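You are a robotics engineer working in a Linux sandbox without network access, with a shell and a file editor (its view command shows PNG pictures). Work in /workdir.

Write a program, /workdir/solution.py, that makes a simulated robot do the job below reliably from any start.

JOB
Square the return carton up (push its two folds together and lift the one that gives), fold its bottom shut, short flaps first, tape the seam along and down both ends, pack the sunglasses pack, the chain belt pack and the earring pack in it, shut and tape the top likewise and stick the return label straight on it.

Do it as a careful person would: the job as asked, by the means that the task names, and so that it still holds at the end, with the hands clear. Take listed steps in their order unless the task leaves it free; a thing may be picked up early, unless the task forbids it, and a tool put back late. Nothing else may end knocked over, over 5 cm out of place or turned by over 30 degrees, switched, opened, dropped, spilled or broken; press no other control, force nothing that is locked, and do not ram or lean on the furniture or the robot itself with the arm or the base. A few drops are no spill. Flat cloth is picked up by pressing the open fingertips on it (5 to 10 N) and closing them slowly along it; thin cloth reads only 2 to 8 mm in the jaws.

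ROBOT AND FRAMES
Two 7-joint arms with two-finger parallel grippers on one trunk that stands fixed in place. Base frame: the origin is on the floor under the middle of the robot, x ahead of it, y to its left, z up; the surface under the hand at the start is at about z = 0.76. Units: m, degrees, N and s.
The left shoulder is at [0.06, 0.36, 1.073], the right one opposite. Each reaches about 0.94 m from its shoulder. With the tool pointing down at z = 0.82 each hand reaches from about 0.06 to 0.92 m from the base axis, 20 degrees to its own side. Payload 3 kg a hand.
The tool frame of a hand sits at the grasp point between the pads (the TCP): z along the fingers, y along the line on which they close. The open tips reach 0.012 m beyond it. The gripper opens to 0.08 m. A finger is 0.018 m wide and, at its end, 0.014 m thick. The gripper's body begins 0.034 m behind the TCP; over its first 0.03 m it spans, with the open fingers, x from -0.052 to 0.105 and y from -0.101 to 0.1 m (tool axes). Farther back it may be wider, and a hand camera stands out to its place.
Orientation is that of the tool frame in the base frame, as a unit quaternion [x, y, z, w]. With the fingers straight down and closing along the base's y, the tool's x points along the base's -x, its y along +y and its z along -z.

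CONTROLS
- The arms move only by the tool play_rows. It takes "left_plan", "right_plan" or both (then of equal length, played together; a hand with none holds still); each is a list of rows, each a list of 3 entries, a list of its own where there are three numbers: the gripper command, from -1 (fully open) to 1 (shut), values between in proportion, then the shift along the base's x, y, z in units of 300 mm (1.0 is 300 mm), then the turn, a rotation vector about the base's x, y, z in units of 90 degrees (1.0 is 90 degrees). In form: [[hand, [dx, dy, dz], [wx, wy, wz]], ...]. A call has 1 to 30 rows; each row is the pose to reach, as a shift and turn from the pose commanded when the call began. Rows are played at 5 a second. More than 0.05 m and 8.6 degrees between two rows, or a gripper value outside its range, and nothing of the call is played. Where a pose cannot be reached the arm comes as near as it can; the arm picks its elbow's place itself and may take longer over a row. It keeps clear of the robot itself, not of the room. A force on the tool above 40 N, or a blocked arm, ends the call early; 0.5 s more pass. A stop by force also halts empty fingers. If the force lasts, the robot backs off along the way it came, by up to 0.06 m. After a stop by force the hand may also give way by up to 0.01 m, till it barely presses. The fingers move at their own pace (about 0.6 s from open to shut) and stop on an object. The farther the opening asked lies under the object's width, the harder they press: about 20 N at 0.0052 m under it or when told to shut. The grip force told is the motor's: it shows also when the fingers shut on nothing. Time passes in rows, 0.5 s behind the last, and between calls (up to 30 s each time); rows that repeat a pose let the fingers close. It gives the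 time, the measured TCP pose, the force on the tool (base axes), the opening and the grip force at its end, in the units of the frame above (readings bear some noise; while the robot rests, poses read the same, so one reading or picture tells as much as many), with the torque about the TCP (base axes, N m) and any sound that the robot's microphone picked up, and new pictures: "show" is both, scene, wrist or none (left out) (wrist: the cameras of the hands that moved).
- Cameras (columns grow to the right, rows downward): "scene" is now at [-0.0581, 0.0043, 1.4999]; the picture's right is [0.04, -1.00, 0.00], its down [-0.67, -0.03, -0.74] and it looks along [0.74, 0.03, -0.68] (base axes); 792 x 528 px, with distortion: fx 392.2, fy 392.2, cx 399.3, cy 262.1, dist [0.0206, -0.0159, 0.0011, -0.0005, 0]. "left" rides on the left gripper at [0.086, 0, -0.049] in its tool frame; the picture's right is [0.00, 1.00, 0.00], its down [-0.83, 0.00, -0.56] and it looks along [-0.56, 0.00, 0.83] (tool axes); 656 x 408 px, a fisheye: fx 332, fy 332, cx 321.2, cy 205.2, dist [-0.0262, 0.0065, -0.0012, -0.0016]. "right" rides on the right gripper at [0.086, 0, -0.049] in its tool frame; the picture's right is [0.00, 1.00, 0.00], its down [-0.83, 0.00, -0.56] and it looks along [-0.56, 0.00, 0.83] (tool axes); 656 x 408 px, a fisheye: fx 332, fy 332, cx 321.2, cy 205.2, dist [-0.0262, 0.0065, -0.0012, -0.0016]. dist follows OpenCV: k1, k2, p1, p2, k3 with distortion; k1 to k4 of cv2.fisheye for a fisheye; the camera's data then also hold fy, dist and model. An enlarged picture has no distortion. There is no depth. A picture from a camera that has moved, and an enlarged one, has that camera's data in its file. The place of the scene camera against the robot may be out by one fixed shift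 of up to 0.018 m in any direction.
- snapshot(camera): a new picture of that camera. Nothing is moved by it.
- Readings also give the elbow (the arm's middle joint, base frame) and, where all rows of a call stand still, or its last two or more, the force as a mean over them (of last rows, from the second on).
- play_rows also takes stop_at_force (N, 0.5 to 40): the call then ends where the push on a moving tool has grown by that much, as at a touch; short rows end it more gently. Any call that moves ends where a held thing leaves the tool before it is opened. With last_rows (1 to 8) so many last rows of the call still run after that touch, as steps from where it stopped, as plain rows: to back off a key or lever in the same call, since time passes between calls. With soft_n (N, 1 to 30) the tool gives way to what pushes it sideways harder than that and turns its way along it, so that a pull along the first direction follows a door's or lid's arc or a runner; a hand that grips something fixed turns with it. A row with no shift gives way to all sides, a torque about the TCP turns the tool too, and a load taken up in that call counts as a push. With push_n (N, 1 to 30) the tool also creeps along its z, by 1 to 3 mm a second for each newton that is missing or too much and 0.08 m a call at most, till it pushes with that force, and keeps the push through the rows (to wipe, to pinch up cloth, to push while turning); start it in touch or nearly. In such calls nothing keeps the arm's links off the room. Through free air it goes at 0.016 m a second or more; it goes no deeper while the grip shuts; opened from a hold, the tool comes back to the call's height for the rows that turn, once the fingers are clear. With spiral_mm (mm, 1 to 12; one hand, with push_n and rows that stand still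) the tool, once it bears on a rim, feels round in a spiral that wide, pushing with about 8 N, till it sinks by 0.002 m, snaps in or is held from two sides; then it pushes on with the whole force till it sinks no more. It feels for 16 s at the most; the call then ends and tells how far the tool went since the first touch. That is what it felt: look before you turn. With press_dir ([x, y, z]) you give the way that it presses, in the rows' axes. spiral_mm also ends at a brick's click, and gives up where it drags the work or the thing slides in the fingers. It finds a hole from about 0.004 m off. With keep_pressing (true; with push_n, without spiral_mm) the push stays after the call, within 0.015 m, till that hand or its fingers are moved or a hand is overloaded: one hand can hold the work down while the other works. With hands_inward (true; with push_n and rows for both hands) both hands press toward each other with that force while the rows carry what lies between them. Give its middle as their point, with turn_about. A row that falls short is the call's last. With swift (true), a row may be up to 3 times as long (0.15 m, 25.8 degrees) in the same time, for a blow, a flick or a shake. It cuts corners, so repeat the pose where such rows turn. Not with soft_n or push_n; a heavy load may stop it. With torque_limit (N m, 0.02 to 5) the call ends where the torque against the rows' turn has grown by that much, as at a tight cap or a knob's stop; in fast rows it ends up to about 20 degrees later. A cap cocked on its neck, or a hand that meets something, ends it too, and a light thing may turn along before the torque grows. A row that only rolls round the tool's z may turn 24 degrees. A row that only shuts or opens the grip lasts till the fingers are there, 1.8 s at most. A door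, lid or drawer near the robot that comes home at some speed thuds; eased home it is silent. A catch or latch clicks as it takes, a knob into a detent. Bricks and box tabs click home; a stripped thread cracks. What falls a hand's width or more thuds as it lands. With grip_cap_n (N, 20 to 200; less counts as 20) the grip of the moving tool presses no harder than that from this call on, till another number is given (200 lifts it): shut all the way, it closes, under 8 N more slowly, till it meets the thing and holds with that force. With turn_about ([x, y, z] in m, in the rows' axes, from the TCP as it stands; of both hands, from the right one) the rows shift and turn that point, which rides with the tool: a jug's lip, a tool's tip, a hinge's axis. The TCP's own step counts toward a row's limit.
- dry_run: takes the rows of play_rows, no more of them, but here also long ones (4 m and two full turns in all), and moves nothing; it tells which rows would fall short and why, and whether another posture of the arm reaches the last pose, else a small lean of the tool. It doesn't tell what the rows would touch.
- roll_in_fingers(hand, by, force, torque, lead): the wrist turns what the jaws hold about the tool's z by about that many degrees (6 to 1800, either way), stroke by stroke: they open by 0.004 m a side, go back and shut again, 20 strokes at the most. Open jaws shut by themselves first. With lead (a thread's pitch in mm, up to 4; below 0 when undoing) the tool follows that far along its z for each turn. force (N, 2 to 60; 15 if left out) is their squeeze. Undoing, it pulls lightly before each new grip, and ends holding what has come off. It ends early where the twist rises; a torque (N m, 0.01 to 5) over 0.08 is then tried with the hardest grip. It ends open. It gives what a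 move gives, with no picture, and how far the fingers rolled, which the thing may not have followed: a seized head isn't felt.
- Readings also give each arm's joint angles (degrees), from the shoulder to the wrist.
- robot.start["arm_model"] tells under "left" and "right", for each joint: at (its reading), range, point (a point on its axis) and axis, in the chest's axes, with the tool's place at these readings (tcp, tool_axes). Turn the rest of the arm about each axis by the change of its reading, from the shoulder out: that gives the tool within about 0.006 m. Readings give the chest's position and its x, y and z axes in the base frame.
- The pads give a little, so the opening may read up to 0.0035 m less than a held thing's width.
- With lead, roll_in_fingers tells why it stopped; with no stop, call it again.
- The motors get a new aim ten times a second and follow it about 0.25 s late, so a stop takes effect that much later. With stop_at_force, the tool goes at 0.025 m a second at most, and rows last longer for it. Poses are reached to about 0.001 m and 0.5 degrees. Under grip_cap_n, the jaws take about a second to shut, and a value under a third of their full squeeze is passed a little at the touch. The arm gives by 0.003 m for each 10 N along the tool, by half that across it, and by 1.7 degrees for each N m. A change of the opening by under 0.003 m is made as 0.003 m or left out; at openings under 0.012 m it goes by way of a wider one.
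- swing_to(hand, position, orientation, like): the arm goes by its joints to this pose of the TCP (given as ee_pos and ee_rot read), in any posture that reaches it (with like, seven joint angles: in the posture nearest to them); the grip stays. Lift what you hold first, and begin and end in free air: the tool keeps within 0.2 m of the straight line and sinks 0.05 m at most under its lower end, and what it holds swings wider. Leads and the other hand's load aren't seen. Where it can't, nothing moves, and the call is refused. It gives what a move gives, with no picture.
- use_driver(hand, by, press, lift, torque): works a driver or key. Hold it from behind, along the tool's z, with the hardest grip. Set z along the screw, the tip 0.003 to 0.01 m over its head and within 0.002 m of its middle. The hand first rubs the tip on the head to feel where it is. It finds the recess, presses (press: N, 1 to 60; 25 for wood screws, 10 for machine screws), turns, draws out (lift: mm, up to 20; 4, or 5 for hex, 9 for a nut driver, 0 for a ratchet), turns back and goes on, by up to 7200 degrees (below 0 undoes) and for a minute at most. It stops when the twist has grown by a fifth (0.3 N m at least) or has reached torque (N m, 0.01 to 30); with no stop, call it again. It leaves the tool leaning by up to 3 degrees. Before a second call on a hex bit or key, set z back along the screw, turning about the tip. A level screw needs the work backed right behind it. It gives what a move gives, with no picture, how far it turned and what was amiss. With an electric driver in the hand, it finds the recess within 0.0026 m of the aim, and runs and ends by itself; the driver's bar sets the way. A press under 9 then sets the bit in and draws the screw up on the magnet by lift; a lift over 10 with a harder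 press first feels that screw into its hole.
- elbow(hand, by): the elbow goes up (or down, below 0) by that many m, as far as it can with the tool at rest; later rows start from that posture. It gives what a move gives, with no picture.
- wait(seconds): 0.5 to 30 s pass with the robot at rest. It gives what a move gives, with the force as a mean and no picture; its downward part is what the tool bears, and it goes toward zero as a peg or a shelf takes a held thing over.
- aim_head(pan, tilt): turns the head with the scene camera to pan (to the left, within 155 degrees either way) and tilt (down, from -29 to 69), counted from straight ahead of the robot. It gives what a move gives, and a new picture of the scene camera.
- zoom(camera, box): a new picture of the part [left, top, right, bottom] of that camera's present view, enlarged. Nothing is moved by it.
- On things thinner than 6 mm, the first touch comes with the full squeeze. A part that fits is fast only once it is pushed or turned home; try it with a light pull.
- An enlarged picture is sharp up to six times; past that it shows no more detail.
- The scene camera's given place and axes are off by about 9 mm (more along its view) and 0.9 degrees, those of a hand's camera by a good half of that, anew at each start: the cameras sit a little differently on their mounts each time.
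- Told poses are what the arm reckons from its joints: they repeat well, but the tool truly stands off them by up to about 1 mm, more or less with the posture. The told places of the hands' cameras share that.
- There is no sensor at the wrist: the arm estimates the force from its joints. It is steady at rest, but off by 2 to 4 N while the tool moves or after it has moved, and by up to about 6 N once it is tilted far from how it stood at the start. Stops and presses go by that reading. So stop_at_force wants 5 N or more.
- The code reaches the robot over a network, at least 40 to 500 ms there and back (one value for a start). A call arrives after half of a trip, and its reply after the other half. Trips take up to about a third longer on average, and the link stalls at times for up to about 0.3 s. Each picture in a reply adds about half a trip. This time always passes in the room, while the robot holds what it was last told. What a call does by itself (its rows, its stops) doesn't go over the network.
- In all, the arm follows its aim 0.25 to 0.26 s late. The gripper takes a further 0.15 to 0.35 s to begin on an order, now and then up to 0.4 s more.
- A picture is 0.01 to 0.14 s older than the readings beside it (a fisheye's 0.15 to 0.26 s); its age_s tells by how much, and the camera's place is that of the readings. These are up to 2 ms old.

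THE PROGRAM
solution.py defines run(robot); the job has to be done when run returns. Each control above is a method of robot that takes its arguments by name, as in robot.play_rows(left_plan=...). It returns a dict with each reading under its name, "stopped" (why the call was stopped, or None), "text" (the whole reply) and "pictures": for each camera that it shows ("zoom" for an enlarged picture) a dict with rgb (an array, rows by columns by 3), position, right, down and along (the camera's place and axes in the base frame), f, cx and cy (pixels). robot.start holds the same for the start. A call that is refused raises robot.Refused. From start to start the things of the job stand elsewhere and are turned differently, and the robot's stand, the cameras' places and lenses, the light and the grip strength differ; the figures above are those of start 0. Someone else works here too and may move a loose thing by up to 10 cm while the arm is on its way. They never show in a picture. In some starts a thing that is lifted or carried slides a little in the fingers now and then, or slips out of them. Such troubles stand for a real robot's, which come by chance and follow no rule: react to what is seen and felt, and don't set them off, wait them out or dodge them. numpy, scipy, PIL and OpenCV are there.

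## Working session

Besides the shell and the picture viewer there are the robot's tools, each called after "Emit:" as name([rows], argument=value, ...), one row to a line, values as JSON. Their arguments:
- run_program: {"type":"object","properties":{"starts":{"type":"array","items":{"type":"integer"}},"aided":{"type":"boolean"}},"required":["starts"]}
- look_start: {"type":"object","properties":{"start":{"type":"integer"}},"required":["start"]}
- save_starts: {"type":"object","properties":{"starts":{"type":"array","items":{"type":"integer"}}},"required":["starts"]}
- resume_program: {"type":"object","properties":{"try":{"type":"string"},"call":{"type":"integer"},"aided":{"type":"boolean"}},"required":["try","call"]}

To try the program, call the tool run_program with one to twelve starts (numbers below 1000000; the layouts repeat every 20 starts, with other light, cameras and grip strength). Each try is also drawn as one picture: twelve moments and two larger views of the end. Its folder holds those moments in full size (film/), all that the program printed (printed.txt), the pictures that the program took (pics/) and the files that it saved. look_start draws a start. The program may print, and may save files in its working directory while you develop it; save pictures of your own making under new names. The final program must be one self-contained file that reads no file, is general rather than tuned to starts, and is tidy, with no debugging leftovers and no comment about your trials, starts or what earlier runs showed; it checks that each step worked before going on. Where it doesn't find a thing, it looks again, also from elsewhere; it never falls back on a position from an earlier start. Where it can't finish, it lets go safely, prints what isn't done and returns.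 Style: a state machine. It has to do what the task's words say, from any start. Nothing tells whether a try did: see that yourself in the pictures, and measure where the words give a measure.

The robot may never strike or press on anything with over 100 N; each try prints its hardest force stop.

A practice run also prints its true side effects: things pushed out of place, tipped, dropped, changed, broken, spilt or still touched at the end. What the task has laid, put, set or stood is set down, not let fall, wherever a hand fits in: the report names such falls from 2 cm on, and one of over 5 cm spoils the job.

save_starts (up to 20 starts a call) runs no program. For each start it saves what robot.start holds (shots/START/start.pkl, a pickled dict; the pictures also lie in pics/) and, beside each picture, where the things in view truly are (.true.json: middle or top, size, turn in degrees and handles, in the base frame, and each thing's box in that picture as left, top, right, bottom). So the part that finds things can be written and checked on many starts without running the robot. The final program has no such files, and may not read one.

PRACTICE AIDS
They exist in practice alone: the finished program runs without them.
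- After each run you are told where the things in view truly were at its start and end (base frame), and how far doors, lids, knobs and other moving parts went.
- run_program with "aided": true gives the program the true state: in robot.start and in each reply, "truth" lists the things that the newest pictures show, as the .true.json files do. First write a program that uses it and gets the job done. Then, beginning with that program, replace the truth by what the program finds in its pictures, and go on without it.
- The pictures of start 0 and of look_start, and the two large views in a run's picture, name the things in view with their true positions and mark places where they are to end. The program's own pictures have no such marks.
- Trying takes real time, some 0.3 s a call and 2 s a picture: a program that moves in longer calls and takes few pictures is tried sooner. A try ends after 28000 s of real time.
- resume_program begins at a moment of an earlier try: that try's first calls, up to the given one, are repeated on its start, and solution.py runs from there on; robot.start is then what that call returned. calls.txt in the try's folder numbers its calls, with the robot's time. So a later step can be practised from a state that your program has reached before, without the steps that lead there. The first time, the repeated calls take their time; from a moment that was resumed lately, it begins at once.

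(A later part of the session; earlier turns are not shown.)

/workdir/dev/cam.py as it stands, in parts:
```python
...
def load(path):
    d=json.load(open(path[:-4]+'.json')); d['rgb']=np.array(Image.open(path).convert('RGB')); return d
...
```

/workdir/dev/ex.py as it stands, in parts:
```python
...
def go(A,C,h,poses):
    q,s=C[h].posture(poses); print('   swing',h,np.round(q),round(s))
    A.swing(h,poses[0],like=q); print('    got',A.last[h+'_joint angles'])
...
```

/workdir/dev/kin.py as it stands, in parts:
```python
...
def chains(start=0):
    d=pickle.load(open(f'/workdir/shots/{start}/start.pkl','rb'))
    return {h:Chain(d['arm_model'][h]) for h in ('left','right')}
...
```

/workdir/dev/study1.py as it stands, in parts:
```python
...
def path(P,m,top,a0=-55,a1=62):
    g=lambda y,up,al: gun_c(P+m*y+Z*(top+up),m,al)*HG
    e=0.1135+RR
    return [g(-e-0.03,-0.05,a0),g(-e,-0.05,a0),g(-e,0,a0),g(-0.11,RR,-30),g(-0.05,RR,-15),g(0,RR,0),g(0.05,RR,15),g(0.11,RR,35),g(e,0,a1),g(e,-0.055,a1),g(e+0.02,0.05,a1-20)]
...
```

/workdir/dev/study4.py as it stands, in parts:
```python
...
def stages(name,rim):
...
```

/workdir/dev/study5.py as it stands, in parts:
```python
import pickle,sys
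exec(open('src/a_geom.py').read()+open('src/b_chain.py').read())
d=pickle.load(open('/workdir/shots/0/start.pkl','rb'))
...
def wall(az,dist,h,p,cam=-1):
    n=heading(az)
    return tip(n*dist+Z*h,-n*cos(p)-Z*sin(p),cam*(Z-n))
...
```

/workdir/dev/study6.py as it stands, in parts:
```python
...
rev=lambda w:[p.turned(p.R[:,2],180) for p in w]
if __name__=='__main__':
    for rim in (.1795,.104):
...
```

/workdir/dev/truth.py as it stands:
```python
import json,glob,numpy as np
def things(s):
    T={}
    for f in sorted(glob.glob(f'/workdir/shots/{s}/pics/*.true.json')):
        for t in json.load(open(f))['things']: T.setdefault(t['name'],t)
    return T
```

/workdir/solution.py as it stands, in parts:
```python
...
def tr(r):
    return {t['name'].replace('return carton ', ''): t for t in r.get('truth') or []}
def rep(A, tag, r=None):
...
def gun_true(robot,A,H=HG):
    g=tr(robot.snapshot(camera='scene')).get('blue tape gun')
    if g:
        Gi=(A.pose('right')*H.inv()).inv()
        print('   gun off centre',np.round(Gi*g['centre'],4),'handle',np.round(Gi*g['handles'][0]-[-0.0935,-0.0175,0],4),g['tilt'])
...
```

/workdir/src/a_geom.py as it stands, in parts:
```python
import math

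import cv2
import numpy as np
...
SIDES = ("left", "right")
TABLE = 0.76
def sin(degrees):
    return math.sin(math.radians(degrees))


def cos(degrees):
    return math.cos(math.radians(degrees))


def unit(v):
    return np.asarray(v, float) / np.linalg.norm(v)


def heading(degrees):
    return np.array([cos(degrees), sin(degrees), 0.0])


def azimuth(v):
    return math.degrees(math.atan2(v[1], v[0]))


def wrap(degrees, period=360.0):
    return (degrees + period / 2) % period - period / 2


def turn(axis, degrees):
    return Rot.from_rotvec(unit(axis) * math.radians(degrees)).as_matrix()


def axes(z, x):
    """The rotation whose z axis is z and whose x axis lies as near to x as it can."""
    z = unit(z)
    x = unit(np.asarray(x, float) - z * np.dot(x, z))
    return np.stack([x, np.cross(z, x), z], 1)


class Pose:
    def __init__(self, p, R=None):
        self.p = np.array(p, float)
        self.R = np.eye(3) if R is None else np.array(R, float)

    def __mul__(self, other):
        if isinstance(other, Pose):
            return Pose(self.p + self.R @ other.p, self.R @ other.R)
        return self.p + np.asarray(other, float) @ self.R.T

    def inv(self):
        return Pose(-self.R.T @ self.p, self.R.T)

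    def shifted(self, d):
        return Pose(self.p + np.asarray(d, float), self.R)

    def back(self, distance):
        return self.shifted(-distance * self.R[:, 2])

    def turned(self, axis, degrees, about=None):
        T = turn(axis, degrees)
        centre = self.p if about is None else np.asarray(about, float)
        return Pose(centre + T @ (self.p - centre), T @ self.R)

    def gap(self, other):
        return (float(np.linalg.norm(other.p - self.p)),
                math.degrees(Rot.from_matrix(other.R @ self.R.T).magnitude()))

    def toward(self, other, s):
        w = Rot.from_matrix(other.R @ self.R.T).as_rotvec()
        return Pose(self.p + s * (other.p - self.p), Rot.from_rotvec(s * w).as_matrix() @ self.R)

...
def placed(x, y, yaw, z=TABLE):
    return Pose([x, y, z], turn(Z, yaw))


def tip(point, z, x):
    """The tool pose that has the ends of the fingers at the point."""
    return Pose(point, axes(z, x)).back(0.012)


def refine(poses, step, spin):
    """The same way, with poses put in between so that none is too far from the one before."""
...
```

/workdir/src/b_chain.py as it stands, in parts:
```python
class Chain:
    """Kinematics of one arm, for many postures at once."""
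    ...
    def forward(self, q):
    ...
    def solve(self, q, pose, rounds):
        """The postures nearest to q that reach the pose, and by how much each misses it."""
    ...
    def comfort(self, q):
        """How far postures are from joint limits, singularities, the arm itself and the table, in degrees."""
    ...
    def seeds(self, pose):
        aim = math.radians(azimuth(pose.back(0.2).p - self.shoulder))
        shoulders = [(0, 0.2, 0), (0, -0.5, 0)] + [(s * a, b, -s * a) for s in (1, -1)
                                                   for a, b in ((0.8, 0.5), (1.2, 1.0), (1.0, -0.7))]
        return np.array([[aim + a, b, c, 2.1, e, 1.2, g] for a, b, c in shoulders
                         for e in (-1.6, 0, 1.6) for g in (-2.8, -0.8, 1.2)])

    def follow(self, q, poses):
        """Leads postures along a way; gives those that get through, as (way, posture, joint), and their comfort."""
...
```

```bash
cd /workdir
python3 - <<'EOF'
s=open('src/a_geom.py').read()
s=s.replace('''class Pose:
    def __init__(self, p, R=None):
        self.p = np.array(p, float)
        self.R = np.eye(3) if R is None else np.array(R, float)

    def __mul__(self, other):
        if isinstance(other, Pose):
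            return Pose(self.p + self.R @ other.p, self.R @ other.R)
''','''class Trouble(Exception):
    """A step did not work out."""


class Pose:
    """A place and an orientation; for a hand also the opening of its jaws (None: as they are)."""

    def __init__(self, p, R=None, jaws=None):
        self.p = np.array(p, float)
        self.R = np.eye(3) if R is None else np.array(R, float)
        self.jaws = jaws

    def __mul__(self, other):
        if isinstance(other, Pose):
            return Pose(self.p + self.R @ other.p, self.R @ other.R, other.jaws)
''')
s=s.replace("return Pose(self.p + np.asarray(d, float), self.R)","return Pose(self.p + np.asarray(d, float), self.R, self.jaws)")
s=s.replace("return Pose(centre + T @ (self.p - centre), T @ self.R)\n","""return Pose(centre + T @ (self.p - centre), T @ self.R, self.jaws)

    def reversed(self):
        return self.turned(self.R[:, 2], 180)

    def opened(self, jaws):
        return Pose(self.p, self.R, jaws)
""")
s=s.replace("return Pose(self.p + s * (other.p - self.p), Rot.from_rotvec(s * w).as_matrix() @ self.R)","""jaws = other.jaws if None in (self.jaws, other.jaws) else self.jaws + s * (other.jaws - self.jaws)
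        return Pose(self.p + s * (other.p - self.p), Rot.from_rotvec(s * w).as_matrix() @ self.R, jaws)""")
s=s.replace('''def tip(point, z, x):
    """The tool pose that has the ends of the fingers at the point."""
    return Pose(point, axes(z, x)).back(0.012)''','''def tip(point, z, x, jaws=None):
    """The tool pose that has the ends of the fingers at the point."""
    return Pose(point, axes(z, x), jaws).back(0.012)''')
s=s.replace("import math\n\nimport cv2","import itertools\nimport math\n\nimport cv2")
open('src/a_geom.py','w').write(s)
EOF
cat > src/c_arms.py <<'EOF'


class Arms:
    """Moves the hands: along given ways by rows, and from one way to the next by planned swings."""

    def __init__(self, robot):
        self.robot, self.last = robot, robot.start
        chest = np.array(robot.start["chest position"])
        self.chains = {h: Chain(robot.start["arm_model"][h], chest) for h in SIDES}
        self.aim = {h: self.pose(h).opened(min(0.08, self.opening(h))) for h in SIDES}
        self.load = {h: [] for h in SIDES}
        self.blocks = {}
        self.heard = []

    def pose(self, h):
        return Pose(self.last[h + "_ee_pos"], Rot.from_quat(self.last[h + "_ee_rot"]).as_matrix())

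    def joints(self, h):
        return np.radians(self.last[h + "_joint angles"])

    def force(self, h):
        return np.array(self.last[h + "_ft_force"], float)

    def opening(self, h):
        return self.last[h + "_opening"]

    def call(self, control, **arguments):
        self.last = getattr(self.robot, control)(**arguments)
        self.heard += [line[6:].strip() for line in self.last["text"].splitlines() if line.startswith("heard:")]
        return self.last

    def settle(self, *hands):
        for h in hands:
            self.aim[h] = self.pose(h).opened(self.aim[h].jaws)

    def move(self, left=None, right=None, step=0.045, spin=8.0, hold=0, feel=False, **options):
        """Leads one hand or both through poses. With feel, a stop is told (False) and is no trouble."""
        ways = {h: w if isinstance(w, list) else [w] for h, w in zip(SIDES, (left, right)) if w is not None}
        rows = {h: [self.aim[h]] for h in ways}
        for leg in range(max(map(len, ways.values()))):
            goals = {h: w[min(leg, len(w) - 1)] for h, w in ways.items()}
            count = max(len(refine([rows[h][-1], goals[h]], step, spin)) - 1 for h in ways)
            for h, goal in goals.items():
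                start = rows[h][-1]
                goal = goal.opened(start.jaws) if goal.jaws is None else goal
                rows[h] += [start.toward(goal, (k + 1) / count) for k in range(count)]
        rows = {h: r[1:] + r[-1:] * hold for h, r in rows.items()}
        total = len(next(iter(rows.values())))
        calls = math.ceil(total / 30)
        for c in range(calls):
            part = {h: r[c * total // calls:(c + 1) * total // calls] for h, r in rows.items()}
            self.call("play_rows", **{h + "_plan": [self.row(h, q) for q in r] for h, r in part.items()}, **options)
            self.aim.update({h: r[-1] for h, r in part.items()})
            short = [h for h in ways if np.any(np.array(self.aim[h].gap(self.pose(h))) > (0.018, 6))]
            if self.last["stopped"] or short:
                self.settle(*ways)
                if feel and self.last["stopped"]:
                    return False
                raise Trouble(self.last["stopped"] or f"the {short[0]} hand fell short")
        return True

    def row(self, h, q):
        w = Rot.from_matrix(q.R @ self.aim[h].R.T).as_rotvec() / (math.pi / 2)
        return [float(np.clip(1 - q.jaws / 0.04, -1, 1)), ((q.p - self.aim[h].p) / 0.3).tolist(), w.tolist()]

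    def grip(self, hold=0, **jaws):
        self.move(**{h: self.aim[h].opened(j) for h, j in jaws.items()}, hold=hold)

    def postures(self, h, ways):
        """The best few ways to do one of the given ways: (comfort, index of the way, postures along it)."""
        chain, found = self.chains[h], []
        for index, way in enumerate(ways):
            track, worst = chain.follow(np.r_[[self.joints(h)], chain.seeds(way[0])], way)
            if len(worst):
                ease = worst.min(1)
                rank = np.minimum(ease, 30) + 0.1 * ease - 1.5 * np.abs(track[0] - self.joints(h)).sum(1)
                found += [(rank[k], ease[k], index, track[:, k]) for k in np.argsort(-rank)[:8]]
        return sorted(found, key=lambda f: -f[0])[:12]

    def plan(self, **ways):
        """Postures for one hand or both, each given a list of ways to choose from; gives their comfort too."""
        chain, options = self.chains["left"], {}
        for h in SIDES:
            found = self.postures(h, ways[h]) if h in ways else [(99, 99, None, self.joints(h)[None])]
            options[h] = [(*f, self.chains[h].balls(f[3][np.linspace(0, len(f[3]) - 1, 8).round().astype(int)]))
                          for f in found]
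        best = (-math.inf, -math.inf, None)
        for left, right in itertools.product(*options.values()):
            room = 10 + 400 * chain.room(left[4], right[4], slice(2, None), slice(2, None)).min()
            rank = min(left[0], right[0], room) + 0.05 * (left[0] + right[0])
            if rank > best[0]:
                choice = {h: (f[2], f[3][0]) for h, f in zip(SIDES, (left, right)) if h in ways}
                best = (rank, min(left[1], right[1], room), choice)
        return best[1:]

    def bring(self, **ways):
        """Takes the hands to where their ways begin, and tells for each which of its ways it is to go."""
        _, choice = self.plan(**ways)
        if choice is None:
            raise Trouble("a pose is out of reach")
        chosen = {h: ways[h][index] for h, (index, _) in choice.items()}
        jaws = {h: w[0].jaws for h, w in chosen.items() if w[0].jaws not in (None, self.aim[h].jaws)}
        waiting = list(choice)
        while waiting:
            routes = {h: self.route(h, chosen[h][0], choice[h][1]) for h in waiting}
            h = max(waiting, key=lambda k: routes[k][0])
            for q in routes[h][1]:
                self.swing(h, q)
            waiting.remove(h)
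        self.move(**{h: w[0] for h, w in chosen.items()}, hold=2 if jaws else 0)
        return chosen

    def clearance(self, h, q):
        chain, other = self.chains[h], SIDES[h == "left"]
        balls, radii = chain.balls(q), chain.RADII
        room = np.minimum(chain.room(balls, self.chains[other].balls(self.joints(other)[None]), slice(2, None)),
                          chain.comfort(q)[:, [3, 5]].min(1) / 500 + 0.03)
        p, R = chain.forward(q)[:2]
        for point, radius in self.load[h]:
            balls, radii = np.concatenate([balls, (p + R @ point)[:, None]], 1), np.r_[radii, radius]
        for pose, size in self.blocks.values():
            local = pose.inv() * balls[:, 3:]
            outside = np.dstack([np.abs(local[..., :2]), local[..., 2]]) - size
            distance = np.linalg.norm(np.maximum(outside, 0), axis=2) + np.minimum(outside.max(2), 0)
            room = np.minimum(room, (distance - radii[3:]).min(1))
        return room

    def route(self, h, goal, posture):
        """Postures to swing through so that nothing is touched, and by how much that is missed (0: not at all)."""
        chain, start, best = self.chains[h], self.joints(h), None

        def raised(q, pose, lift):
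            inward = unit((chain.shoulder - pose.p) * (X + Y)) * lift * 0.4
            outward = np.linalg.norm((chain.shoulder - pose.p)[:2]) < 0.5
            return [chain.solve(q[None], pose.shifted(Z * lift + (0 if outward else inward)), 10)[0][0]] if lift else []

        for first, last in ((0, 0), (0, 0.1), (0.1, 0), (0.1, 0.1), (0.2, 0.2), (0.3, 0.3)):
            stops = [start, *raised(start, self.pose(h), first), *raised(posture, goal, last), posture]
            q = np.concatenate([np.linspace(a, b, 12) for a, b in zip(stops, stops[1:])])
            room, places = self.clearance(h, q), chain.forward(q)[0]
            ends = [room[k] + 0.15 * np.linalg.norm(places - places[k], axis=1) for k in (0, -1)]
            miss = min(0.0, (room - np.minimum(0.04, np.minimum(*ends)) + 0.008).min())
            if best is None or miss > best[0] + 0.003:
                best = (miss, stops[1:])
            if not miss:
                break
        return best

    def swing(self, h, posture, splits=2):
        chain, start = self.chains[h], self.joints(h)
        p, R = chain.forward(np.linspace(start, posture, 9))[:2]
        if np.abs(posture - start).max() < 0.02:
            return
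        bent = np.linalg.norm(p - np.linspace(p[0], p[-1], 9), axis=1).max() > 0.17
        if not splits or not (bent or p[:, 2].min() < min(p[0, 2], p[-1, 2]) - 0.04):
            try:
                self.call("swing_to", hand=h, position=p[-1].tolist(), like=np.degrees(posture).tolist(),
                          orientation=Rot.from_matrix(R[-1]).as_quat().tolist())
            except self.robot.Refused as refusal:
                if not splits:
                    raise Trouble(f"no way for the {h} arm: {refusal}") from refusal
            else:
                self.settle(h)
                if self.last["stopped"]:
                    raise Trouble(self.last["stopped"])
                return
        self.swing(h, (start + posture) / 2, splits - 1)
        self.swing(h, posture, splits - 1)
EOF
python3 -c "
import pickle
d=pickle.load(open('/workdir/shots/0/start.pkl','rb')); print(d['text'][:900]); print(d['chest position'], {k:(v if k!='rgb' else v.shape) for k,v in d['pictures']['left'].items()})"
```

```text
time: 0.0
left_ee_pos: [0.4633, 0.2363, 1.0928]
left_ee_rot: [0.0, 1.0, 0.0, 0.0]
left_ft_force: [0.0, 0.0, 0.0]
left_ft_torque: [0.0, 0.0, 0.0]
left_opening: 0.08
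left_gripper_force: 0.1
left_joint angles: [7.3, -23.2, 9.0, 139.2, 3.9, 63.7, 13.8]
left_elbow: [0.009, 0.3541, 1.396]
right_ee_pos: [0.5882, -0.1848, 1.0572]
right_ee_rot: [0.001, 1.0, 0.0, 0.0]
right_ft_force: [0.0, 0.0, 0.0]
right_ft_torque: [0.0, 0.0, 0.0]
right_opening: 0.08
right_gripper_force: 0.1
right_joint angles: [13.8, 2.3, 4.6, 117.9, -0.2, 59.9, 18.6]
right_elbow: [0.1499, -0.3311, 1.3852]
chest position: [-0.0001, 0.0, 1.073]
chest axes: [[1.0, -0.0002, 0.0], [0.0002, 1.0, 0.0], [0.0, 0.0, 1.0]]
head pan, tilt: [2.3, 42.5]
[-0.0001, 0.0, 1.073] {'position': array([0.3774, 0.2363, 1.142 ]), 'right': array([ 7.e-04,  1.e+00, -6.e-04]), 'down': array([ 8.269e-01, -3.000e-04,  5.623e-01]), 'along': array([ 0.5623, -0.0009, -0.8269]), 'f': 332.0, 'cx': 321.2, 'cy': 205.2, 'fy': 332.0, 'dist': array([-0.0262,  0.0065, -0.0012, -0.0016]), 'model': 'fisheye', 'age_s': 0.211, 'rgb': (408, 656, 3)}
```

```bash
cd /workdir; cat > src/d_ways.py <<'EOF'


# The carton's frame: origin on the table under its middle, x along the seam to the left, y toward the robot.
LENGTH, WIDTH, CARD, FLAP = 0.22, 0.16, 0.0035, 0.08
RIM = {"bottom": 0.1795, "top": 0.104}
FINGER, PAD = 0.00875, 0.014
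PACKS = {"sunglasses": (0.15, 0.055, 0.04), "chain belt": (0.095, 0.056, 0.036), "earring": (0.075, 0.052, 0.028)}
LABEL, FEEDER = (0.114, 0.076), 0.075

# The tape gun's frame: x from the handle to the roller, z up as it lies.
GUN_HEIGHT, ROLLER, ROLLER_RADIUS = 0.029, np.array([0.14, -0.051, 0]), 0.0125
GUN_GRIP = Pose([-0.047, -0.0175, -0.002], axes([sin(28), 0, -cos(28)], X))
GUN_BALLS = (([0.031, 0.008, 0], 0.06), (ROLLER, 0.035), ([-0.135, -0.0175, 0], 0.025))


class Flap:
    """One of the four upper flaps. Its angle counts from upright, and grows as it is folded in."""

    def __init__(self, out, rim):
        self.out, self.along = np.asarray(out, float), np.cross(Z, out)
        self.long = abs(out[1]) > 0.5
        self.span = LENGTH if self.long else WIDTH
        self.hinge = self.out * (WIDTH if self.long else LENGTH) / 2 + Z * (rim + CARD * self.long)

    def radial(self, angle):
        return Z * cos(angle) - self.out * sin(angle)

    def normal(self, angle):
        return self.out * cos(angle) + Z * sin(angle)

    def at(self, angle, radius, depth=CARD):
        return self.hinge + radius * self.radial(angle) + depth * self.normal(angle)


def touch(point, normal, z, x, jaws):
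    """The hand with the foremost edge or corner of its finger ends on a point of a face."""
    R = axes(z, x)
    lead = np.sign(np.round(-np.asarray(normal) @ R, 3))
    return tip(point - R @ (lead * [FINGER, jaws / 2 + PAD, 0]), z, x, jaws)


def leaning(out, lean):
    return -out * sin(lean) - Z * cos(lean)


def both_rolls(way):
    return [way, [pose.reversed() for pose in way]]


def diamond(opening):
    """The length of the diagonal between the folds, and its angles with the short and the long wall."""
    length = math.sqrt(LENGTH ** 2 + WIDTH ** 2 + 2 * LENGTH * WIDTH * cos(opening))
    long = math.degrees(math.asin(WIDTH * sin(opening) / length))
    return length, opening - long, long


def on_fold(side, opening, tilt, jaws, squeeze):
    """A hand on its fold of the opening carton. Frame: x from the left fold to the right one, z to the upper walls."""
    length, *angles = diamond(opening)
    upper, lower = angles if side == "left" else angles[::-1]
    z, y = np.array([sin(tilt), -cos(tilt)]), np.array([cos(tilt), sin(tilt)])
    up, down = np.array([-sin(upper), cos(upper)]), np.array([-sin(lower), -cos(lower)])
    if tilt >= 90 - lower:
        outer = np.linalg.solve([down, up], [CARD, CARD - jaws * (up @ y)])
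    else:
        past = CARD * down + 0.002 * z
        outer = np.linalg.solve([y, up], [CARD * (down @ y), CARD - jaws * (up @ y)])
        outer = past if tilt < 45 or (outer - past) @ z < 0 else outer
    a, b = outer + y * jaws / 2
    s = 1 if side == "left" else -1
    return tip([s * (a + squeeze - length / 2), 0, b], [s * z[0], 0, z[1]], -Y, jaws)


def squaring_way(side, flat, stand):
    """From the folds of the flat carton up into the air, and round so that its bottom flaps point up."""
    s = 1 if side == "left" else -1
    tilt, height = (12, 0.0035) if side == "left" else (16, 0.009)
    across = s * X * cos(tilt) + Z * sin(tilt)
    beside = flat * tip(Z * height - s * X * 0.202 + 0.04 * across, leaning(-s * X, tilt), -Y, 0.08)
    pushed = beside.shifted(s * flat.R[:, 0] * 0.018)
    way = [beside.shifted(Z * 0.09), beside.shifted(Z * 0.02), beside, pushed, pushed.shifted(Z * 0.025 * (s < 0))]
    for opening, tilts, jaws, height, nose, roll, squeeze, share in (
            (20, (20, 22), 0.08, 0.04, 5, 0, 0.003, 0), (30, (28, 26), 0.06, 0.06, 3, 0, 0.002, 0),
            (45, (38, 32), 0.04, 0.1, 0, 0, 0.002, 0.1), (60, (50, 42), 0.025, 0.14, 0, 0, 0.001, 0.4),
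            (62, (70, 60), 0.025, 0.18, 0, 0, 0.001, 0.8), (66, (90, 90), 0.025, 0.23, 0, 0, 0.001, 1),
            (68, (90, 90), 0.025, 0.23, 0, 45, 0.001, 1), (70, (90, 90), 0.025, 0.22, 0, 90, 0.001, 1)):
        frame = flat.toward(stand, share) * Pose(Z * height, turn(Y, -nose) @ turn(X, -roll))
        way.append(frame * on_fold(side, opening, tilts[s < 0], jaws, squeeze))
    return way


def standing_fold(side, stand, opening, height):
    return stand * Pose(Z * height, turn(X, -90)) * on_fold(side, opening, 90, 0.025, 0.001)


def prefold_way(flap, start, camera):
    """Shut fingers bend a short flap far in, so that it stays low, and leave."""
    def on(angle):
        tilt = max(42, 8 - angle)
        radius = 0.042 + PAD * (1 if angle + tilt < 90 else -1)
        return touch(flap.at(angle, radius) + 0.025 * camera, flap.normal(angle), leaning(flap.out, tilt), camera, 0)

    near = on(start).shifted(flap.out * 0.035)
    out = on(65).shifted(Z * 0.02)
    return [near.shifted(flap.out * 0.03 + Z * 0.05), near, *map(on, np.linspace(start, 130, 14)), on(110), on(90),
            on(75), out, out.back(0.09)]


def spread_way(flap, most, lean, camera):
    """Open fingers reach in behind an upright flap and bend it outward."""
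    def on(angle):
        return touch(flap.at(angle, 0.058, 0), -flap.normal(angle), leaning(flap.out, lean), camera * flap.out, 0.06)

    inside = on(0).shifted(-flap.out * (0.012 + 0.022 * sin(lean)))
    arc = [on(a) for a in np.linspace(-max(lean, 10), -most, 7)]
    return [inside.shifted(Z * 0.07), inside, *arc, *arc[-2:1:-1], arc[2].shifted(Z * 0.09)]


def holder(rim, side, angle, lift=0.0):
    """Open fingers on the ends of both short flaps, close by one long flap."""
    point = side * 0.05 + Z * (rim + 0.078 * cos(angle) + CARD * sin(angle) + lift)
    return tip(point, -Z, side, min(0.08, LENGTH - 0.148 * sin(angle)))


def pinch(flap, end, angle, jaws, inset=0.018):
    """The hand at one end of a long flap, with the flap between its pads."""
    radial = flap.radial(angle)
    return Pose(flap.at(angle, 0.068, CARD / 2) + end * (LENGTH / 2 - inset),
                axes(-end * cos(10) - radial * sin(10), radial), jaws)


def straddle(rim, angle, lift=0.0):
    """The left fingers on both long flaps, near the left end."""
    point = Flap(Y, rim).at(angle, 0.066)
    return touch(X * 0.065 + Z * (point[2] + lift), Z, leaning(X, 50), -X, min(0.08, 2 * point[1]))


def clamp(out, height, lean, gap):
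    """Open fingers on the outside of the wall that faces out."""
    reach = abs(out @ [LENGTH, WIDTH, 0]) / 2 + CARD + gap
    return touch(out * reach + Z * height, out, leaning(out, lean), out, 0.07)


def taping(top, x, up, lean):
    """The tape gun with its roller's axle at x, up over the carton's top, and its handle leaning to the left."""
    return Pose(X * x + Z * (top + up), axes(Y, leaning(X, lean))) * Pose(-ROLLER)


def pack_grip(size, roll):
    """The hand on a pack (frame: under its middle, x along it), leaning so that its camera is high."""
    return Pose(Z * (size[2] - 0.003), axes(leaning(-roll * X, 15), roll * X), 0.08)
EOF
cat > src/h_job.py <<'EOF'


class Job:
    """The states of the job. Each does its step, checks it, and names the state that follows."""

    def __init__(self, robot):
        self.arms = Arms(robot)
        self.eyes = Eyes(self.arms)
        self.end = "bottom"
        self.strips = 0
        self.packed = []
        self.flat = self.box = self.gun_home = None
        self.angles = {}

    @property
    def rim(self):
        return RIM[self.end]

    @property
    def top(self):
        return self.rim + 2 * CARD

    def within(self, way):
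        return [self.box * pose for pose in way]

    def note_carton(self, box, height, spread=0.0):
        self.box = placed(*box.p[:2], wrap(box.yaw - 90, 180) + 90)
        self.arms.blocks["carton"] = (self.box, (LENGTH / 2 + spread, WIDTH / 2 + spread, height))

    def park(self, *hands):
        self.arms.bring(**{h: [[Pose([0.4, 0.45 if h == "left" else -0.55, 1.17], axes(-Z, -X))]] for h in hands})

    def survey(self):
        self.arms.blocks["table"] = (placed(0.9, 0, 0), (0.6, 1.2, FEEDER))
        self.flat = self.eyes.flat()
        self.arms.blocks["behind"] = (placed(self.flat.p[0] + 0.6, -0.3, 0), (0.4, 0.6, 0.28))
        return "square"

    def square(self):
        arms, flat = self.arms, self.flat
        x, y = flat.p[0] - 0.01, flat.p[1] + 0.05

        def ways(stand):
            return {h: [squaring_way(h, flat, stand) + [standing_fold(h, stand, 130, 0.135)]] for h in SIDES}

        stand = max((placed(x, y, yaw) for yaw in (-85, -95, -105)), key=lambda s: min(22, arms.plan(**ways(s))[0]))
        way = arms.bring(**ways(stand))
        for part, step in ((slice(1, 3), 0.025), (slice(3, 5), 0.005), (slice(5, -1), 0.014)):
            arms.move(**{h: way[h][part] for h in SIDES}, step=step, spin=5)
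        stages = [(a, 0.14) for a in (75, 90, 105, 120, 131, 120, 105, 90)] + [(90, 0.131)]
        arms.move(**{h: [standing_fold(h, stand, *s) for s in stages] for h in SIDES}, step=0.014, hold=1)
        arms.move(**{h: [arms.aim[h].back(0.04), arms.aim[h].back(0.06).shifted(Z * 0.1)] for h in SIDES}, step=0.025)
        self.note_carton(self.eyes.carton(stand * placed(0, 0, 142, 0)), self.rim + FLAP)
        self.turn_carton(80, self.rim + FLAP - 0.02, upright_flaps=True)
        return "fold_short"

    def turn_carton(self, yaw, height, upright_flaps=False, place=None):
        """Turns the carton on the table between the two hands, taking hold anew as often as the arms need."""
        arms, size = self.arms, self.arms.blocks["carton"][1]
        place = self.box.p if place is None else place
        todo = yaw - self.box.yaw
        while abs(todo) > 3:
            out = max((X, Y, -X, -Y), key=lambda v: self.turn_room(azimuth(self.box.R @ v), todo))
            start = azimuth(self.box.R @ out) % 360
            by = math.copysign(min(abs(todo), self.turn_room(start, todo)), todo)
            goal = placed(*place[:2], self.box.yaw + by)
            squeeze = -0.003 if upright_flaps else -0.002

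            def on(h, share, gap):
                lean = 25 if h == "left" else np.interp(start + by * share, (120, 160), (25, 5))
                return self.box.toward(goal, share) * clamp(out if h == "left" else -out, height, lean, gap)

            ways = {h: [on(h, 0, 0.025).shifted(Z * 0.07), on(h, 0, 0.025), on(h, 0, 0.006),
                        *(on(h, s, squeeze) for s in np.linspace(0, 1, 13)), on(h, 1, 0.02),
                        on(h, 1, 0.03).shifted(Z * 0.07)] for h in SIDES}
            way = arms.bring(left=both_rolls(ways["left"])[:1 if abs(out[1]) else 2], right=[ways["right"]])
            arms.move(**{h: way[h][1:3] for h in SIDES}, step=0.025)
            arms.move(**{h: way[h][3] for h in SIDES}, step=0.004, hold=1); DBG("clamp")
            arms.move(**{h: way[h][4:-2] for h in SIDES}, step=0.02, hold=1); DBG("turned")
            arms.move(**{h: way[h][-2:] for h in SIDES}, step=0.025)
            todo -= by
            self.note_carton(goal, size[2], size[0] - LENGTH / 2)

    @staticmethod
    def turn_room(start, todo):
        """How far the hands can turn the carton when the left one holds the wall that faces this way."""
        start %= 360
        return 0 if not 72 <= start <= 178 else max(0, 177 - start if todo > 0 else start - 72)

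    def fold_short(self):
        arms = self.arms
        flaps = dict(zip(SIDES, (Flap(X, self.rim), Flap(-X, self.rim))))
        ways = [{h: [self.within(prefold_way(flaps[h], self.angles.get(h, 0), camera))] for h in SIDES}
                for camera in (Y, -Y)]
        way = arms.bring(**max(ways, key=lambda w: arms.plan(**w)[0]))
        arms.move(**{h: way[h][1] for h in SIDES}, step=0.03)
        arms.move(**{h: way[h][2:-1] for h in SIDES}, step=0.012)
        arms.move(**{h: way[h][-1] for h in SIDES})
        self.note_carton(self.eyes.carton(self.box), self.rim + FLAP)
        return "fold_long"

    def fold_long(self):
        arms, ends = self.arms, {"left": X, "right": -X}

        def rolled(h, side, angles, jaws=0.0, inset=0.018):
            return self.within([pinch(Flap(side, self.rim), ends[h], a, jaws, inset) for a in angles])

        def rest(side):
            return self.angles.get("near" if side[1] > 0 else "far", 0)

        def pinch_ways(h, side):
            return both_rolls(rolled(h, side, [rest(side)], 0.045, -0.06) + rolled(h, side, [rest(side)], 0.045)
                              + rolled(h, side, np.linspace(rest(side), 60, 11)) + rolled(h, side, (66, 73, 60, 48, 35))
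                              + rolled(h, side, [35], 0.03) + rolled(h, side, [35], 0.03, -0.07))

        def holding(side):
            return [self.within([holder(self.rim, -side, 62, 0.1), holder(self.rim, -side, 62, 0.02)]
                                + [holder(self.rim, -side, a) for a in (*range(62, 95, 4), 94)])]

        side = max((Y, -Y), key=lambda s: min(arms.plan(left=pinch_ways("left", s), right=holding(s))[0],
                                              arms.postures("right", pinch_ways("right", -s))[0][1]))
        way = arms.bring(left=pinch_ways("left", side), right=holding(side))
        left = way["left"]
        arms.move(left[1], way["right"][1], step=0.025)
        arms.grip(left=0, hold=2)
        arms.move(right=way["right"][2:], step=0.012); DBG("held")
        arms.move(left=left[3:13], step=0.014, spin=6.5, hold=1); DBG("first")
        arms.move(right=way["right"][0].shifted(Z * 0.01), step=0.03)
        right = arms.bring(right=pinch_ways("right", -side))["right"]
        arms.move(right=right[1], step=0.025)
        arms.grip(right=0, hold=2)
        arms.move(right=right[3:13], step=0.014, spin=6.5); DBG("second")
        arms.move(left[13:-2], right[13:-2], step=0.014, spin=6.5); DBG("both")
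        arms.move(left[-2], right[-2], hold=3)
        arms.move(left[-1], right[-1], step=0.03)
        self.note_carton(self.eyes.carton(self.box), self.rim + FLAP)
        self.turn_carton(112, self.rim - 0.025)
        self.strips = 0
        return "tape"

    def tape(self):
        arms, rim, top = self.arms, self.rim, self.top
        self.note_carton(self.eyes.carton(self.box), top + 0.07 * (not self.strips))
        angles = range(90 if self.strips else 25, 91, 5)
        way = self.within([straddle(rim, angles[0], 0.06), straddle(rim, angles[0], 0.015)]
                          + [straddle(rim, a) for a in angles] + [straddle(rim, 90, -0.006)])
        arms.bring(left=[way])
        arms.move(left=way[1], step=0.025)
        arms.move(left=way[2:], step=0.008, hold=2); DBG("straddle")
        self.note_carton(self.box, top)
        self.take_gun()
        edge, press = -LENGTH / 2 - CARD, ROLLER_RADIUS - 0.005
        corner = [(edge - press * cos(a), press * sin(a), lean) for a, lean in ((0, -55), (30, -45), (60, -32), (90, -20))]
        stations = [(edge - 0.06, 0, -55), (edge - 0.025, -0.057, -55), (edge - press, -0.057, -55), *corner,
                    (0.015, press, -20), (0.015, 0.02, -55), (0, 0.13, -55)]
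        way = self.within([taping(top, *s) * GUN_GRIP for s in stations])
        arms.bring(right=[way])
        arms.move(right=way[1], step=0.025)
        arms.move(right=way[2], step=0.005, hold=2); DBG("wall")
        arms.move(right=way[3], step=0.006); DBG("leg")
        arms.move(right=way[4:7], step=0.012, spin=4); DBG("corner")
        arms.move(right=way[7], step=0.008, hold=1); DBG("top")
        arms.move(right=way[8], step=0.012, spin=4, hold=1); DBG("tilted")
        arms.move(right=way[9], step=0.015); DBG("cut")
        self.lay_gun()
        arms.move(left=arms.aim["left"].shifted(Z * 0.07), step=0.02)
        self.strips += 1
        if self.strips == 1:
            self.turn_carton(self.box.yaw + 180, top - 0.03)
            return "tape"
        return "flip" if self.end == "bottom" else "label"

    def take_gun(self):
        arms = self.arms
        gun = self.eyes.gun()
        self.gun_home = self.gun_home or gun
        grip = (gun * GUN_GRIP).opened(0.05)
        arms.bring(right=[[grip.shifted(Z * 0.11), grip]])
        arms.move(right=[grip.shifted(Z * 0.03)], step=0.03)
        arms.move(right=grip, step=0.012, hold=1)
        arms.grip(right=0, hold=3); DBG("gun")
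        arms.move(right=arms.aim["right"].shifted(Z * 0.13), step=0.02)
        arms.load["right"] = [(GUN_GRIP.inv() * point, radius) for point, radius in GUN_BALLS]

    def lay_gun(self):
        arms = self.arms
        grip = self.gun_home * GUN_GRIP
        arms.bring(right=[[grip.shifted(Z * 0.12), grip]])
        arms.move(right=grip.shifted(Z * 0.025), step=0.025)
        arms.move(right=grip.shifted(Z * 0.002), step=0.006, hold=1); DBG("laid")
        arms.grip(right=0.05, hold=3)
        arms.load["right"] = []
        arms.move(right=arms.aim["right"].shifted(Z * 0.1), step=0.03)

    def flip(self):
        arms = self.arms
        self.note_carton(self.eyes.carton(self.box), self.top)
        if abs(self.box.yaw - 92) > 10:
            self.turn_carton(90, self.top - 0.03)
        axle = 0.062
        stages = [(0, self.top - axle, 12), (0, 0.19, 8), (45, 0.2, 4), (90, 0.2, -4), (135, 0.2, -15),
                  (180, 0.17, -30), (180, axle + 0.02, -35), (180, axle, -35)]
        goal = self.box

        def right(roll, height, pitch, gap):
            point = -X * (LENGTH / 2 + CARD + gap) + Z * math.copysign(FINGER, pitch)
            hand = touch(point, -X, leaning(-X, 90 - pitch), Z, 0.07)
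            return Pose(Z * height, turn(X, -roll)) * hand

        def left(height, gap):
            return touch(X * (LENGTH / 2 + CARD + gap) + Z * height, X, turn(Z, 8) @ leaning(X, 47), X, 0)

        first, last = stages[0], stages[-1]
        ways = {"left": [left(first[1] + 0.06, 0.05), left(first[1], 0.03), left(first[1], 0.006),
                         *(left(s[1], -0.003) for s in stages), left(axle, 0.03), left(axle + 0.1, 0.06)],
                "right": [right(*first, 0.05).shifted(Z * 0.06), right(*first, 0.03), right(*first, 0.006),
                          *(right(*s, -0.003) for s in stages), right(*last, 0.03), right(*last, 0.06).shifted(Z * 0.1)]}
        way = arms.bring(**{h: [self.within(ways[h])] for h in SIDES})
        arms.move(**{h: way[h][1:3] for h in SIDES}, step=0.025)
        arms.move(**{h: way[h][3] for h in SIDES}, step=0.004, hold=1); DBG("clamp")
        arms.move(**{h: way[h][4:-3] for h in SIDES}, step=0.02, spin=6); DBG("flipped")
        arms.move(**{h: way[h][-3] for h in SIDES}, step=0.006, hold=1); DBG("down")
        arms.move(**{h: way[h][-2:] for h in SIDES}, step=0.025)
        self.end = "top"
        self.note_carton(self.eyes.carton(goal), self.rim + FLAP)
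        return "spread"

    def spread(self):
        arms = self.arms
        for out, most, leans in ((X, 95, (22, 15)), (Y, 75, (25, 0))):
            flaps = dict(zip(SIDES, (Flap(out, self.rim), Flap(-out, self.rim))))
            ways = {h: [self.within(spread_way(flaps[h], most, lean, camera))
                        for camera in ((1, -1) if h == "left" and out[0] else (1,))] for h, lean in zip(SIDES, leans)}
            way = arms.bring(**ways)
            arms.move(**{h: way[h][1] for h in SIDES}, step=0.02)
            arms.move(**{h: way[h][2:9] for h in SIDES}, step=0.012); DBG("spread")
            arms.move(**{h: way[h][9:] for h in SIDES}, step=0.02)
            self.note_carton(self.eyes.carton(self.box), self.rim + FLAP, 0.05)
        self.angles = self.eyes.flaps()
        return "pack"

    def pack(self):
        arms = self.arms
        name = next(n for n in PACKS if n not in self.packed)
        size, slot = PACKS[name], (-1, 1, 0)[len(self.packed)]
        pack = self.eyes.pack(name)
        best = (-math.inf,)
        for h, roll, camera in itertools.product(SIDES, (1, -1), (1, -1)):
            grip = pack * pack_grip(size, roll)
            tilt = 25 * slot if slot else -10 * (h == "left")
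            R = turn(Y, -tilt) @ axes(leaning(-camera * Y, 15), camera * Y)
            put = self.box * Pose([0.06 * slot, 0, 0.056 if slot else 0.046], R)
            pick, lay = [grip.shifted(Z * 0.12), grip], [put.shifted(Z * 0.2), put]
            ease = min((arms.postures(h, [w]) or [(0, -99)])[0][1] for w in (pick, lay))
            best = max(best, (ease, h, pick, lay), key=lambda b: b[0])
        _, h, pick, lay = best; print("pack", name, h, round(best[0]))
        self.park(SIDES[h == "left"])
        arms.bring(**{h: [pick]})
        arms.move(**{h: pick[1].shifted(Z * 0.03)}, step=0.03)
        arms.move(**{h: pick[1]}, step=0.012, hold=1)
        arms.grip(**{h: 0}, hold=3); DBG("pack")
        arms.move(**{h: arms.aim[h].shifted(Z * 0.14)}, step=0.025)
        arms.load[h] = [(pack_grip(size, 1).inv() * [s * size[0] / 3, 0, size[2] / 2], 0.04) for s in (-1, 1)]
        arms.bring(**{h: [lay]})
        arms.move(**{h: lay[1].shifted(Z * 0.1)}, step=0.02)
        arms.move(**{h: lay[1]}, step=0.008, hold=1); DBG("in")
        arms.grip(**{h: size[1] + 0.01}, hold=3); DBG("released")
        arms.load[h] = []
        arms.move(**{h: lay[0]}, step=0.02)
        self.packed.append(name)
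        self.note_carton(self.eyes.carton(self.box), self.rim + FLAP, 0.05)
        if len(self.packed) < len(PACKS):
            return "pack"
        self.angles = self.eyes.flaps()
        return "fold_short"

    def label(self):
        return None
EOF
cat > dev/truth_eyes.py <<'EOF'


class Eyes:
    def __init__(self, arms):
        self.arms, self.T = arms, {}
        self.merge(arms.robot.start)
    def merge(self, r):
        self.T.update({t['name'].replace('return carton ', ''): t for t in r.get('truth') or []})
    def look(self):
        self.merge(self.arms.call('snapshot', camera='scene'))
        return self.T
    def flat(self):
        c = self.T['return carton']
        return placed(*(np.array(c['centre']) + 0.08 * heading(c['yaw']))[:2], c['yaw'])
    def carton(self, guess):
        T = self.look(); c = T['return carton']
        th = T['left wall']['now']
        n = heading(c['yaw'] + 90); s = 1 if n[:2] @ (np.array(T['inside']['top']) - c['centre'])[:2] > 0 else -1
        P = np.array(c['centre']) + 0.08175 * heading(c['yaw'] + s * th)
        b = placed(P[0], P[1], c['yaw'])
        d = {k.replace(' flap','').replace('bottom','b').replace('top','t').replace(' wall','W').replace('left','L').replace('right','R').replace('front','F').replace('back','B').replace(' ',''): t['now'] for k, t in T.items() if 'now' in t}
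        print('    carton', np.round(P, 3), c['yaw'], c['tilt'], 'off', np.round((b.p - guess.p)[:2] * 1000), round(wrap(b.yaw - guess.yaw, 180), 1), ' '.join(f'{k}={d[k]:.0f}' for k in sorted(d)))
        self.box = placed(P[0], P[1], wrap(c['yaw'] - 90, 180) + 90)
        return b
    def flaps(self):
        out = {}
        for k, t in self.T.items():
            if k.endswith('top flap'):
                v = self.box.inv() * t['pivot']
                out[('left' if v[0] > 0 else 'right') if abs(v[0]) > abs(v[1]) else ('near' if v[1] > 0 else 'far')] = t['now']
        return out
    def gun(self):
        T = self.look()
        if 'blue tape gun' not in T: JOB.park('right'); T = self.look()
        g = T['blue tape gun']; print('    gun', g['centre'], g['yaw'], g['tilt'])
        return placed(*g['centre'][:2], g['yaw'], TABLE + GUN_HEIGHT)
    def pack(self, name):
        p = self.look()[name + ' pack']
        return placed(*p['centre'][:2], p['yaw'] + 90)
    def label(self):
        p = self.look()['return label']
        return placed(*p['centre'][:2], p['yaw'] + 90, TABLE + FEEDER)
EOF
cat > dev/devrun.py <<'EOF'


import pickle, time as _time, traceback
_T0 = _time.time()
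def DBG(tag):
    r = JOB.arms.last
    f = lambda v, n=1: '[' + ' '.join(f'{a:.{n}f}' for a in v) + ']'
    print(f"  {tag} t={r['time']}", *(f"| {h[0]} F{f(r[h+'_ft_force'])} o{r[h+'_opening']*1000:.1f}" for h in SIDES), *JOB.arms.heard)
    JOB.arms.heard.clear()
class Counted:
    def __init__(self, robot, n): self.r, self.n, self.start, self.Refused = robot, n, robot.start, robot.Refused
    def __getattr__(self, k):
        def f(**kw):
            self.n += 1
            r = getattr(self.r, k)(**kw)
            ex = [l for l in r['text'].split('\n') if l and not l.startswith(('time', 'left_', 'right_', 'chest', 'head', 'left joints', 'right joints', 'stops so', 'stopped in', 'heard', 'picture'))]
            if ex and k in ('play_rows', 'swing_to'): print('   !', self.n, k, ' '.join(ex)[:200])
            return r
        return f
_plan = Arms.bring
def _bring(self, **ways):
    ease = self.plan(**ways)[0]
    if ease < 10: print('   low ease', list(ways), round(ease))
    return _plan(self, **ways)
def dump(job, state, n):
    d = {k: v for k, v in job.__dict__.items() if k not in ('arms', 'eyes')}
    a = {k: job.arms.__dict__[k] for k in ('aim', 'load', 'blocks')}
    e = {k: v for k, v in job.eyes.__dict__.items() if k not in ('arms',)}
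    class P(pickle.Pickler):
        def persistent_id(self, o): return (type(o).__name__, o.__dict__) if type(o).__module__ == Pose.__module__ and not isinstance(o, type) and hasattr(o, '__dict__') and not callable(o) else None
    with open(f'state_{n}.pkl', 'wb') as f: P(f).dump((state, d, a, e, job.arms.robot.start0))
def undump(path):
    class U(pickle.Unpickler):
        def persistent_load(self, pid):
            o = object.__new__(globals()[pid[0]]); o.__dict__.update(pid[1]); return o
    return U(open(path, 'rb')).load()
def run(robot):
    global JOB
    state, n = 'survey', 0
    if RESUME:
        state, d, a, e, start0 = undump(RESUME); n = int(RESUME.split('_')[-1][:-4])
    else:
        start0 = {k: robot.start[k] for k in ('arm_model', 'chest position')}
    R = Counted(robot, n); R.start0 = start0; R.start = {**robot.start, **start0}
    job = JOB = Job(R)
    if RESUME:
        job.__dict__.update(d); job.arms.__dict__.update(a); job.eyes.__dict__.update(e)
    state = START or state
    while state:
        print(f"== {state} call {R.n} t={job.arms.last['time']} rt={_time.time()-_T0:.0f}")
        if state == STOP and R.n > n: dump(job, state, R.n); break
        dump(job, state, R.n)
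        try: state = getattr(job, state)()
        except Exception:
            traceback.print_exc(limit=-3, file=__import__('sys').stdout); DBG('failed'); break
EOF
cat > dev/mk.sh <<'EOF'
#!/bin/bash
# mk.sh RESUME_PKL STOP [START] [extra.py]
cd /workdir
{ cat src/a_geom.py src/b_chain.py src/c_arms.py src/d_ways.py dev/truth_eyes.py src/h_job.py dev/devrun.py
echo "RESUME='$1'; STOP='$2'; START='$3'"; [ -n "$4" ] && cat $4; } > solution.py
python3 -m py_compile solution.py
EOF
cat > dev/fake.py <<'EOF'
"""kinematic dry run of the whole job on a layout"""
import sys,pickle,os,time
sys.path.insert(0,'/workdir/dev')
from truth import things
os.chdir('/tmp')
src=''.join(open('/workdir/'+f).read() for f in ('src/a_geom.py','src/b_chain.py','src/c_arms.py','src/d_ways.py','src/h_job.py'))
exec(src)
def DBG(tag): pass
class Fake:
    class Refused(Exception): pass
    def __init__(s,n):
        s.start=pickle.load(open(f'/workdir/shots/{n}/start.pkl','rb')); s.r=dict(s.start); s.r['text']=''
        s.C={h:Chain(s.start['arm_model'][h],np.array([0,0,1.073])) for h in SIDES}
        s.q={h:np.radians(s.start[h+'_joint angles']) for h in SIDES}; s.t=0; s.low=(99,''); s.n=0; s.cmd={}
        s.out()
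        for h in SIDES: s.cmd[h]=s.pose(h)
        s.start={**s.start,**s.r}
    def pose(s,h):
        p,R=s.C[h].forward(s.q[h][None])[:2]; return Pose(p[0],R[0])
    def out(s):
        s.r=dict(s.r); s.n+=1
        for h in SIDES:
            P=s.pose(h); s.r[h+'_ee_pos']=P.p; s.r[h+'_ee_rot']=Rot.from_matrix(P.R).as_quat(); s.r[h+'_joint angles']=np.degrees(s.q[h])
        s.r['time']=s.t
        return s.r
    def check(s):
        for h in SIDES:
            c=s.C[h].comfort(s.q[h][None])[0]; s.low=min(s.low,(c.min(),h[0]+'J64stb'[c.argmin()]))
        b=[s.C[h].balls(s.q[h][None]) for h in SIDES]
        s.low=min(s.low,(10+400*s.C['left'].room(*b,slice(2,None),slice(2,None))[0],'arms'))
    def play_rows(s,left_plan=None,right_plan=None,**k):
        plans={h:p for h,p in zip(SIDES,(left_plan,right_plan)) if p}; c0=dict(s.cmd)
        for i in range(len(next(iter(plans.values())))):
            for h,p in plans.items():
                s.cmd[h]=Pose(c0[h].p+0.3*np.array(p[i][1]),Rot.from_rotvec(np.array(p[i][2])*math.pi/2).as_matrix()@c0[h].R)
                s.q[h]=s.C[h].solve(s.q[h][None],s.cmd[h],3)[0][0]
            s.check(); s.t+=0.2
        s.t+=0.9
        return s.out()
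    def swing_to(s,hand,position,orientation,like):
        s.t+=1.5+np.abs(np.radians(like)-s.q[hand]).max()/0.9
        s.q[hand]=np.radians(like); s.cmd[hand]=s.pose(hand); return s.out()
class Eyes:
    def __init__(s,arms): s.T=things(N)
    def flat(s):
        c=s.T['return carton']; s.f=placed(*(np.array(c['centre'])+0.08*heading(c['yaw']))[:2],c['yaw']); return s.f
    def carton(s,guess): return guess
    def flaps(s): return dict(left=-48,right=-48,near=-36,far=-36)
    def gun(s):
        g=s.T.get('blue tape gun') or dict(centre=s.f.p+[0.06,-0.31,0],yaw=12); return placed(*g['centre'][:2],g['yaw'],TABLE+GUN_HEIGHT)
    def pack(s,name):
        p=s.T[name+' pack']; return placed(*p['centre'][:2],p['yaw']+90)
    def label(s):
        p=s.T['return label']; return placed(*p['centre'][:2],p['yaw']+90,TABLE+FEEDER)
_route=Arms.route
def one(n):
    global N; N=n; R=Fake(n); job=Job(R); state='survey'; o=[]; import builtins,io,contextlib
    misses=[]
    def route(self,h,goal,posture):
        r=_route(self,h,goal,posture); misses.append(r[0]); return r
    Arms.route=route
    buf=io.StringIO(); t0=time.time()
    with contextlib.redirect_stdout(buf):
      while state:
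        R.low=(99,''); s0=state; misses.clear()
        try: state=getattr(job,state)()
        except Trouble as e: o.append(f'{s0} FAIL {e}'); break
        if R.low[0]<int(os.environ.get('LOW',12)) or min(misses,default=0)<-0.01: o.append(f'{s0}{job.end[0]} {R.low[0]:.0f}{R.low[1]}'+(f' m{min(misses)*100:.0f}' if min(misses,default=0)<-0.01 else ''))
    return f'{n:2d} t={R.t:.0f} n={R.n} cpu={time.time()-t0:.0f} '+' | '.join(o)+' '+buf.getvalue().replace('\n',';').replace('pack ','')
if __name__=='__main__':
    import multiprocessing as mp
    with mp.Pool(2) as p:
        for l in p.imap(one,[int(a) for a in sys.argv[1:]] or range(20)): print(l,flush=True)
EOF
export OMP_NUM_THREADS=1; time python3 dev/fake.py 4 3 17 0
```

```text
 4 t=830 n=344 cpu=8 squareb -50lt m-10 | fold_shortb 30l6 m-2 | fold_longb 14arms m-2 | tapeb 16lb m-5 | flipt -8lb | spreadt 11arms | packt 30r6 m-8 | tapet 14lJ m-4 sunglasses right 30;chain belt right 38;earring right 33;
 3 t=857 n=360 cpu=9 squareb -69lt m-1 | fold_shortb 20rJ m-5 | tapeb 4l6 m-4 | tapeb 6l6 | flipt -14lt | fold_shortt 6lt m-5 | fold_longt 8l6 | tapet 2lJ m-2 sunglasses right 36;chain belt right 37;earring right 34;
17 t=0 n=1 cpu=0 square FAIL a pose is out of reach 
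 0 t=28 n=10 cpu=1 square FAIL a pose is out of reach 
real	0m9.701s
user	0m18.122s
sys	0m0.113s
```

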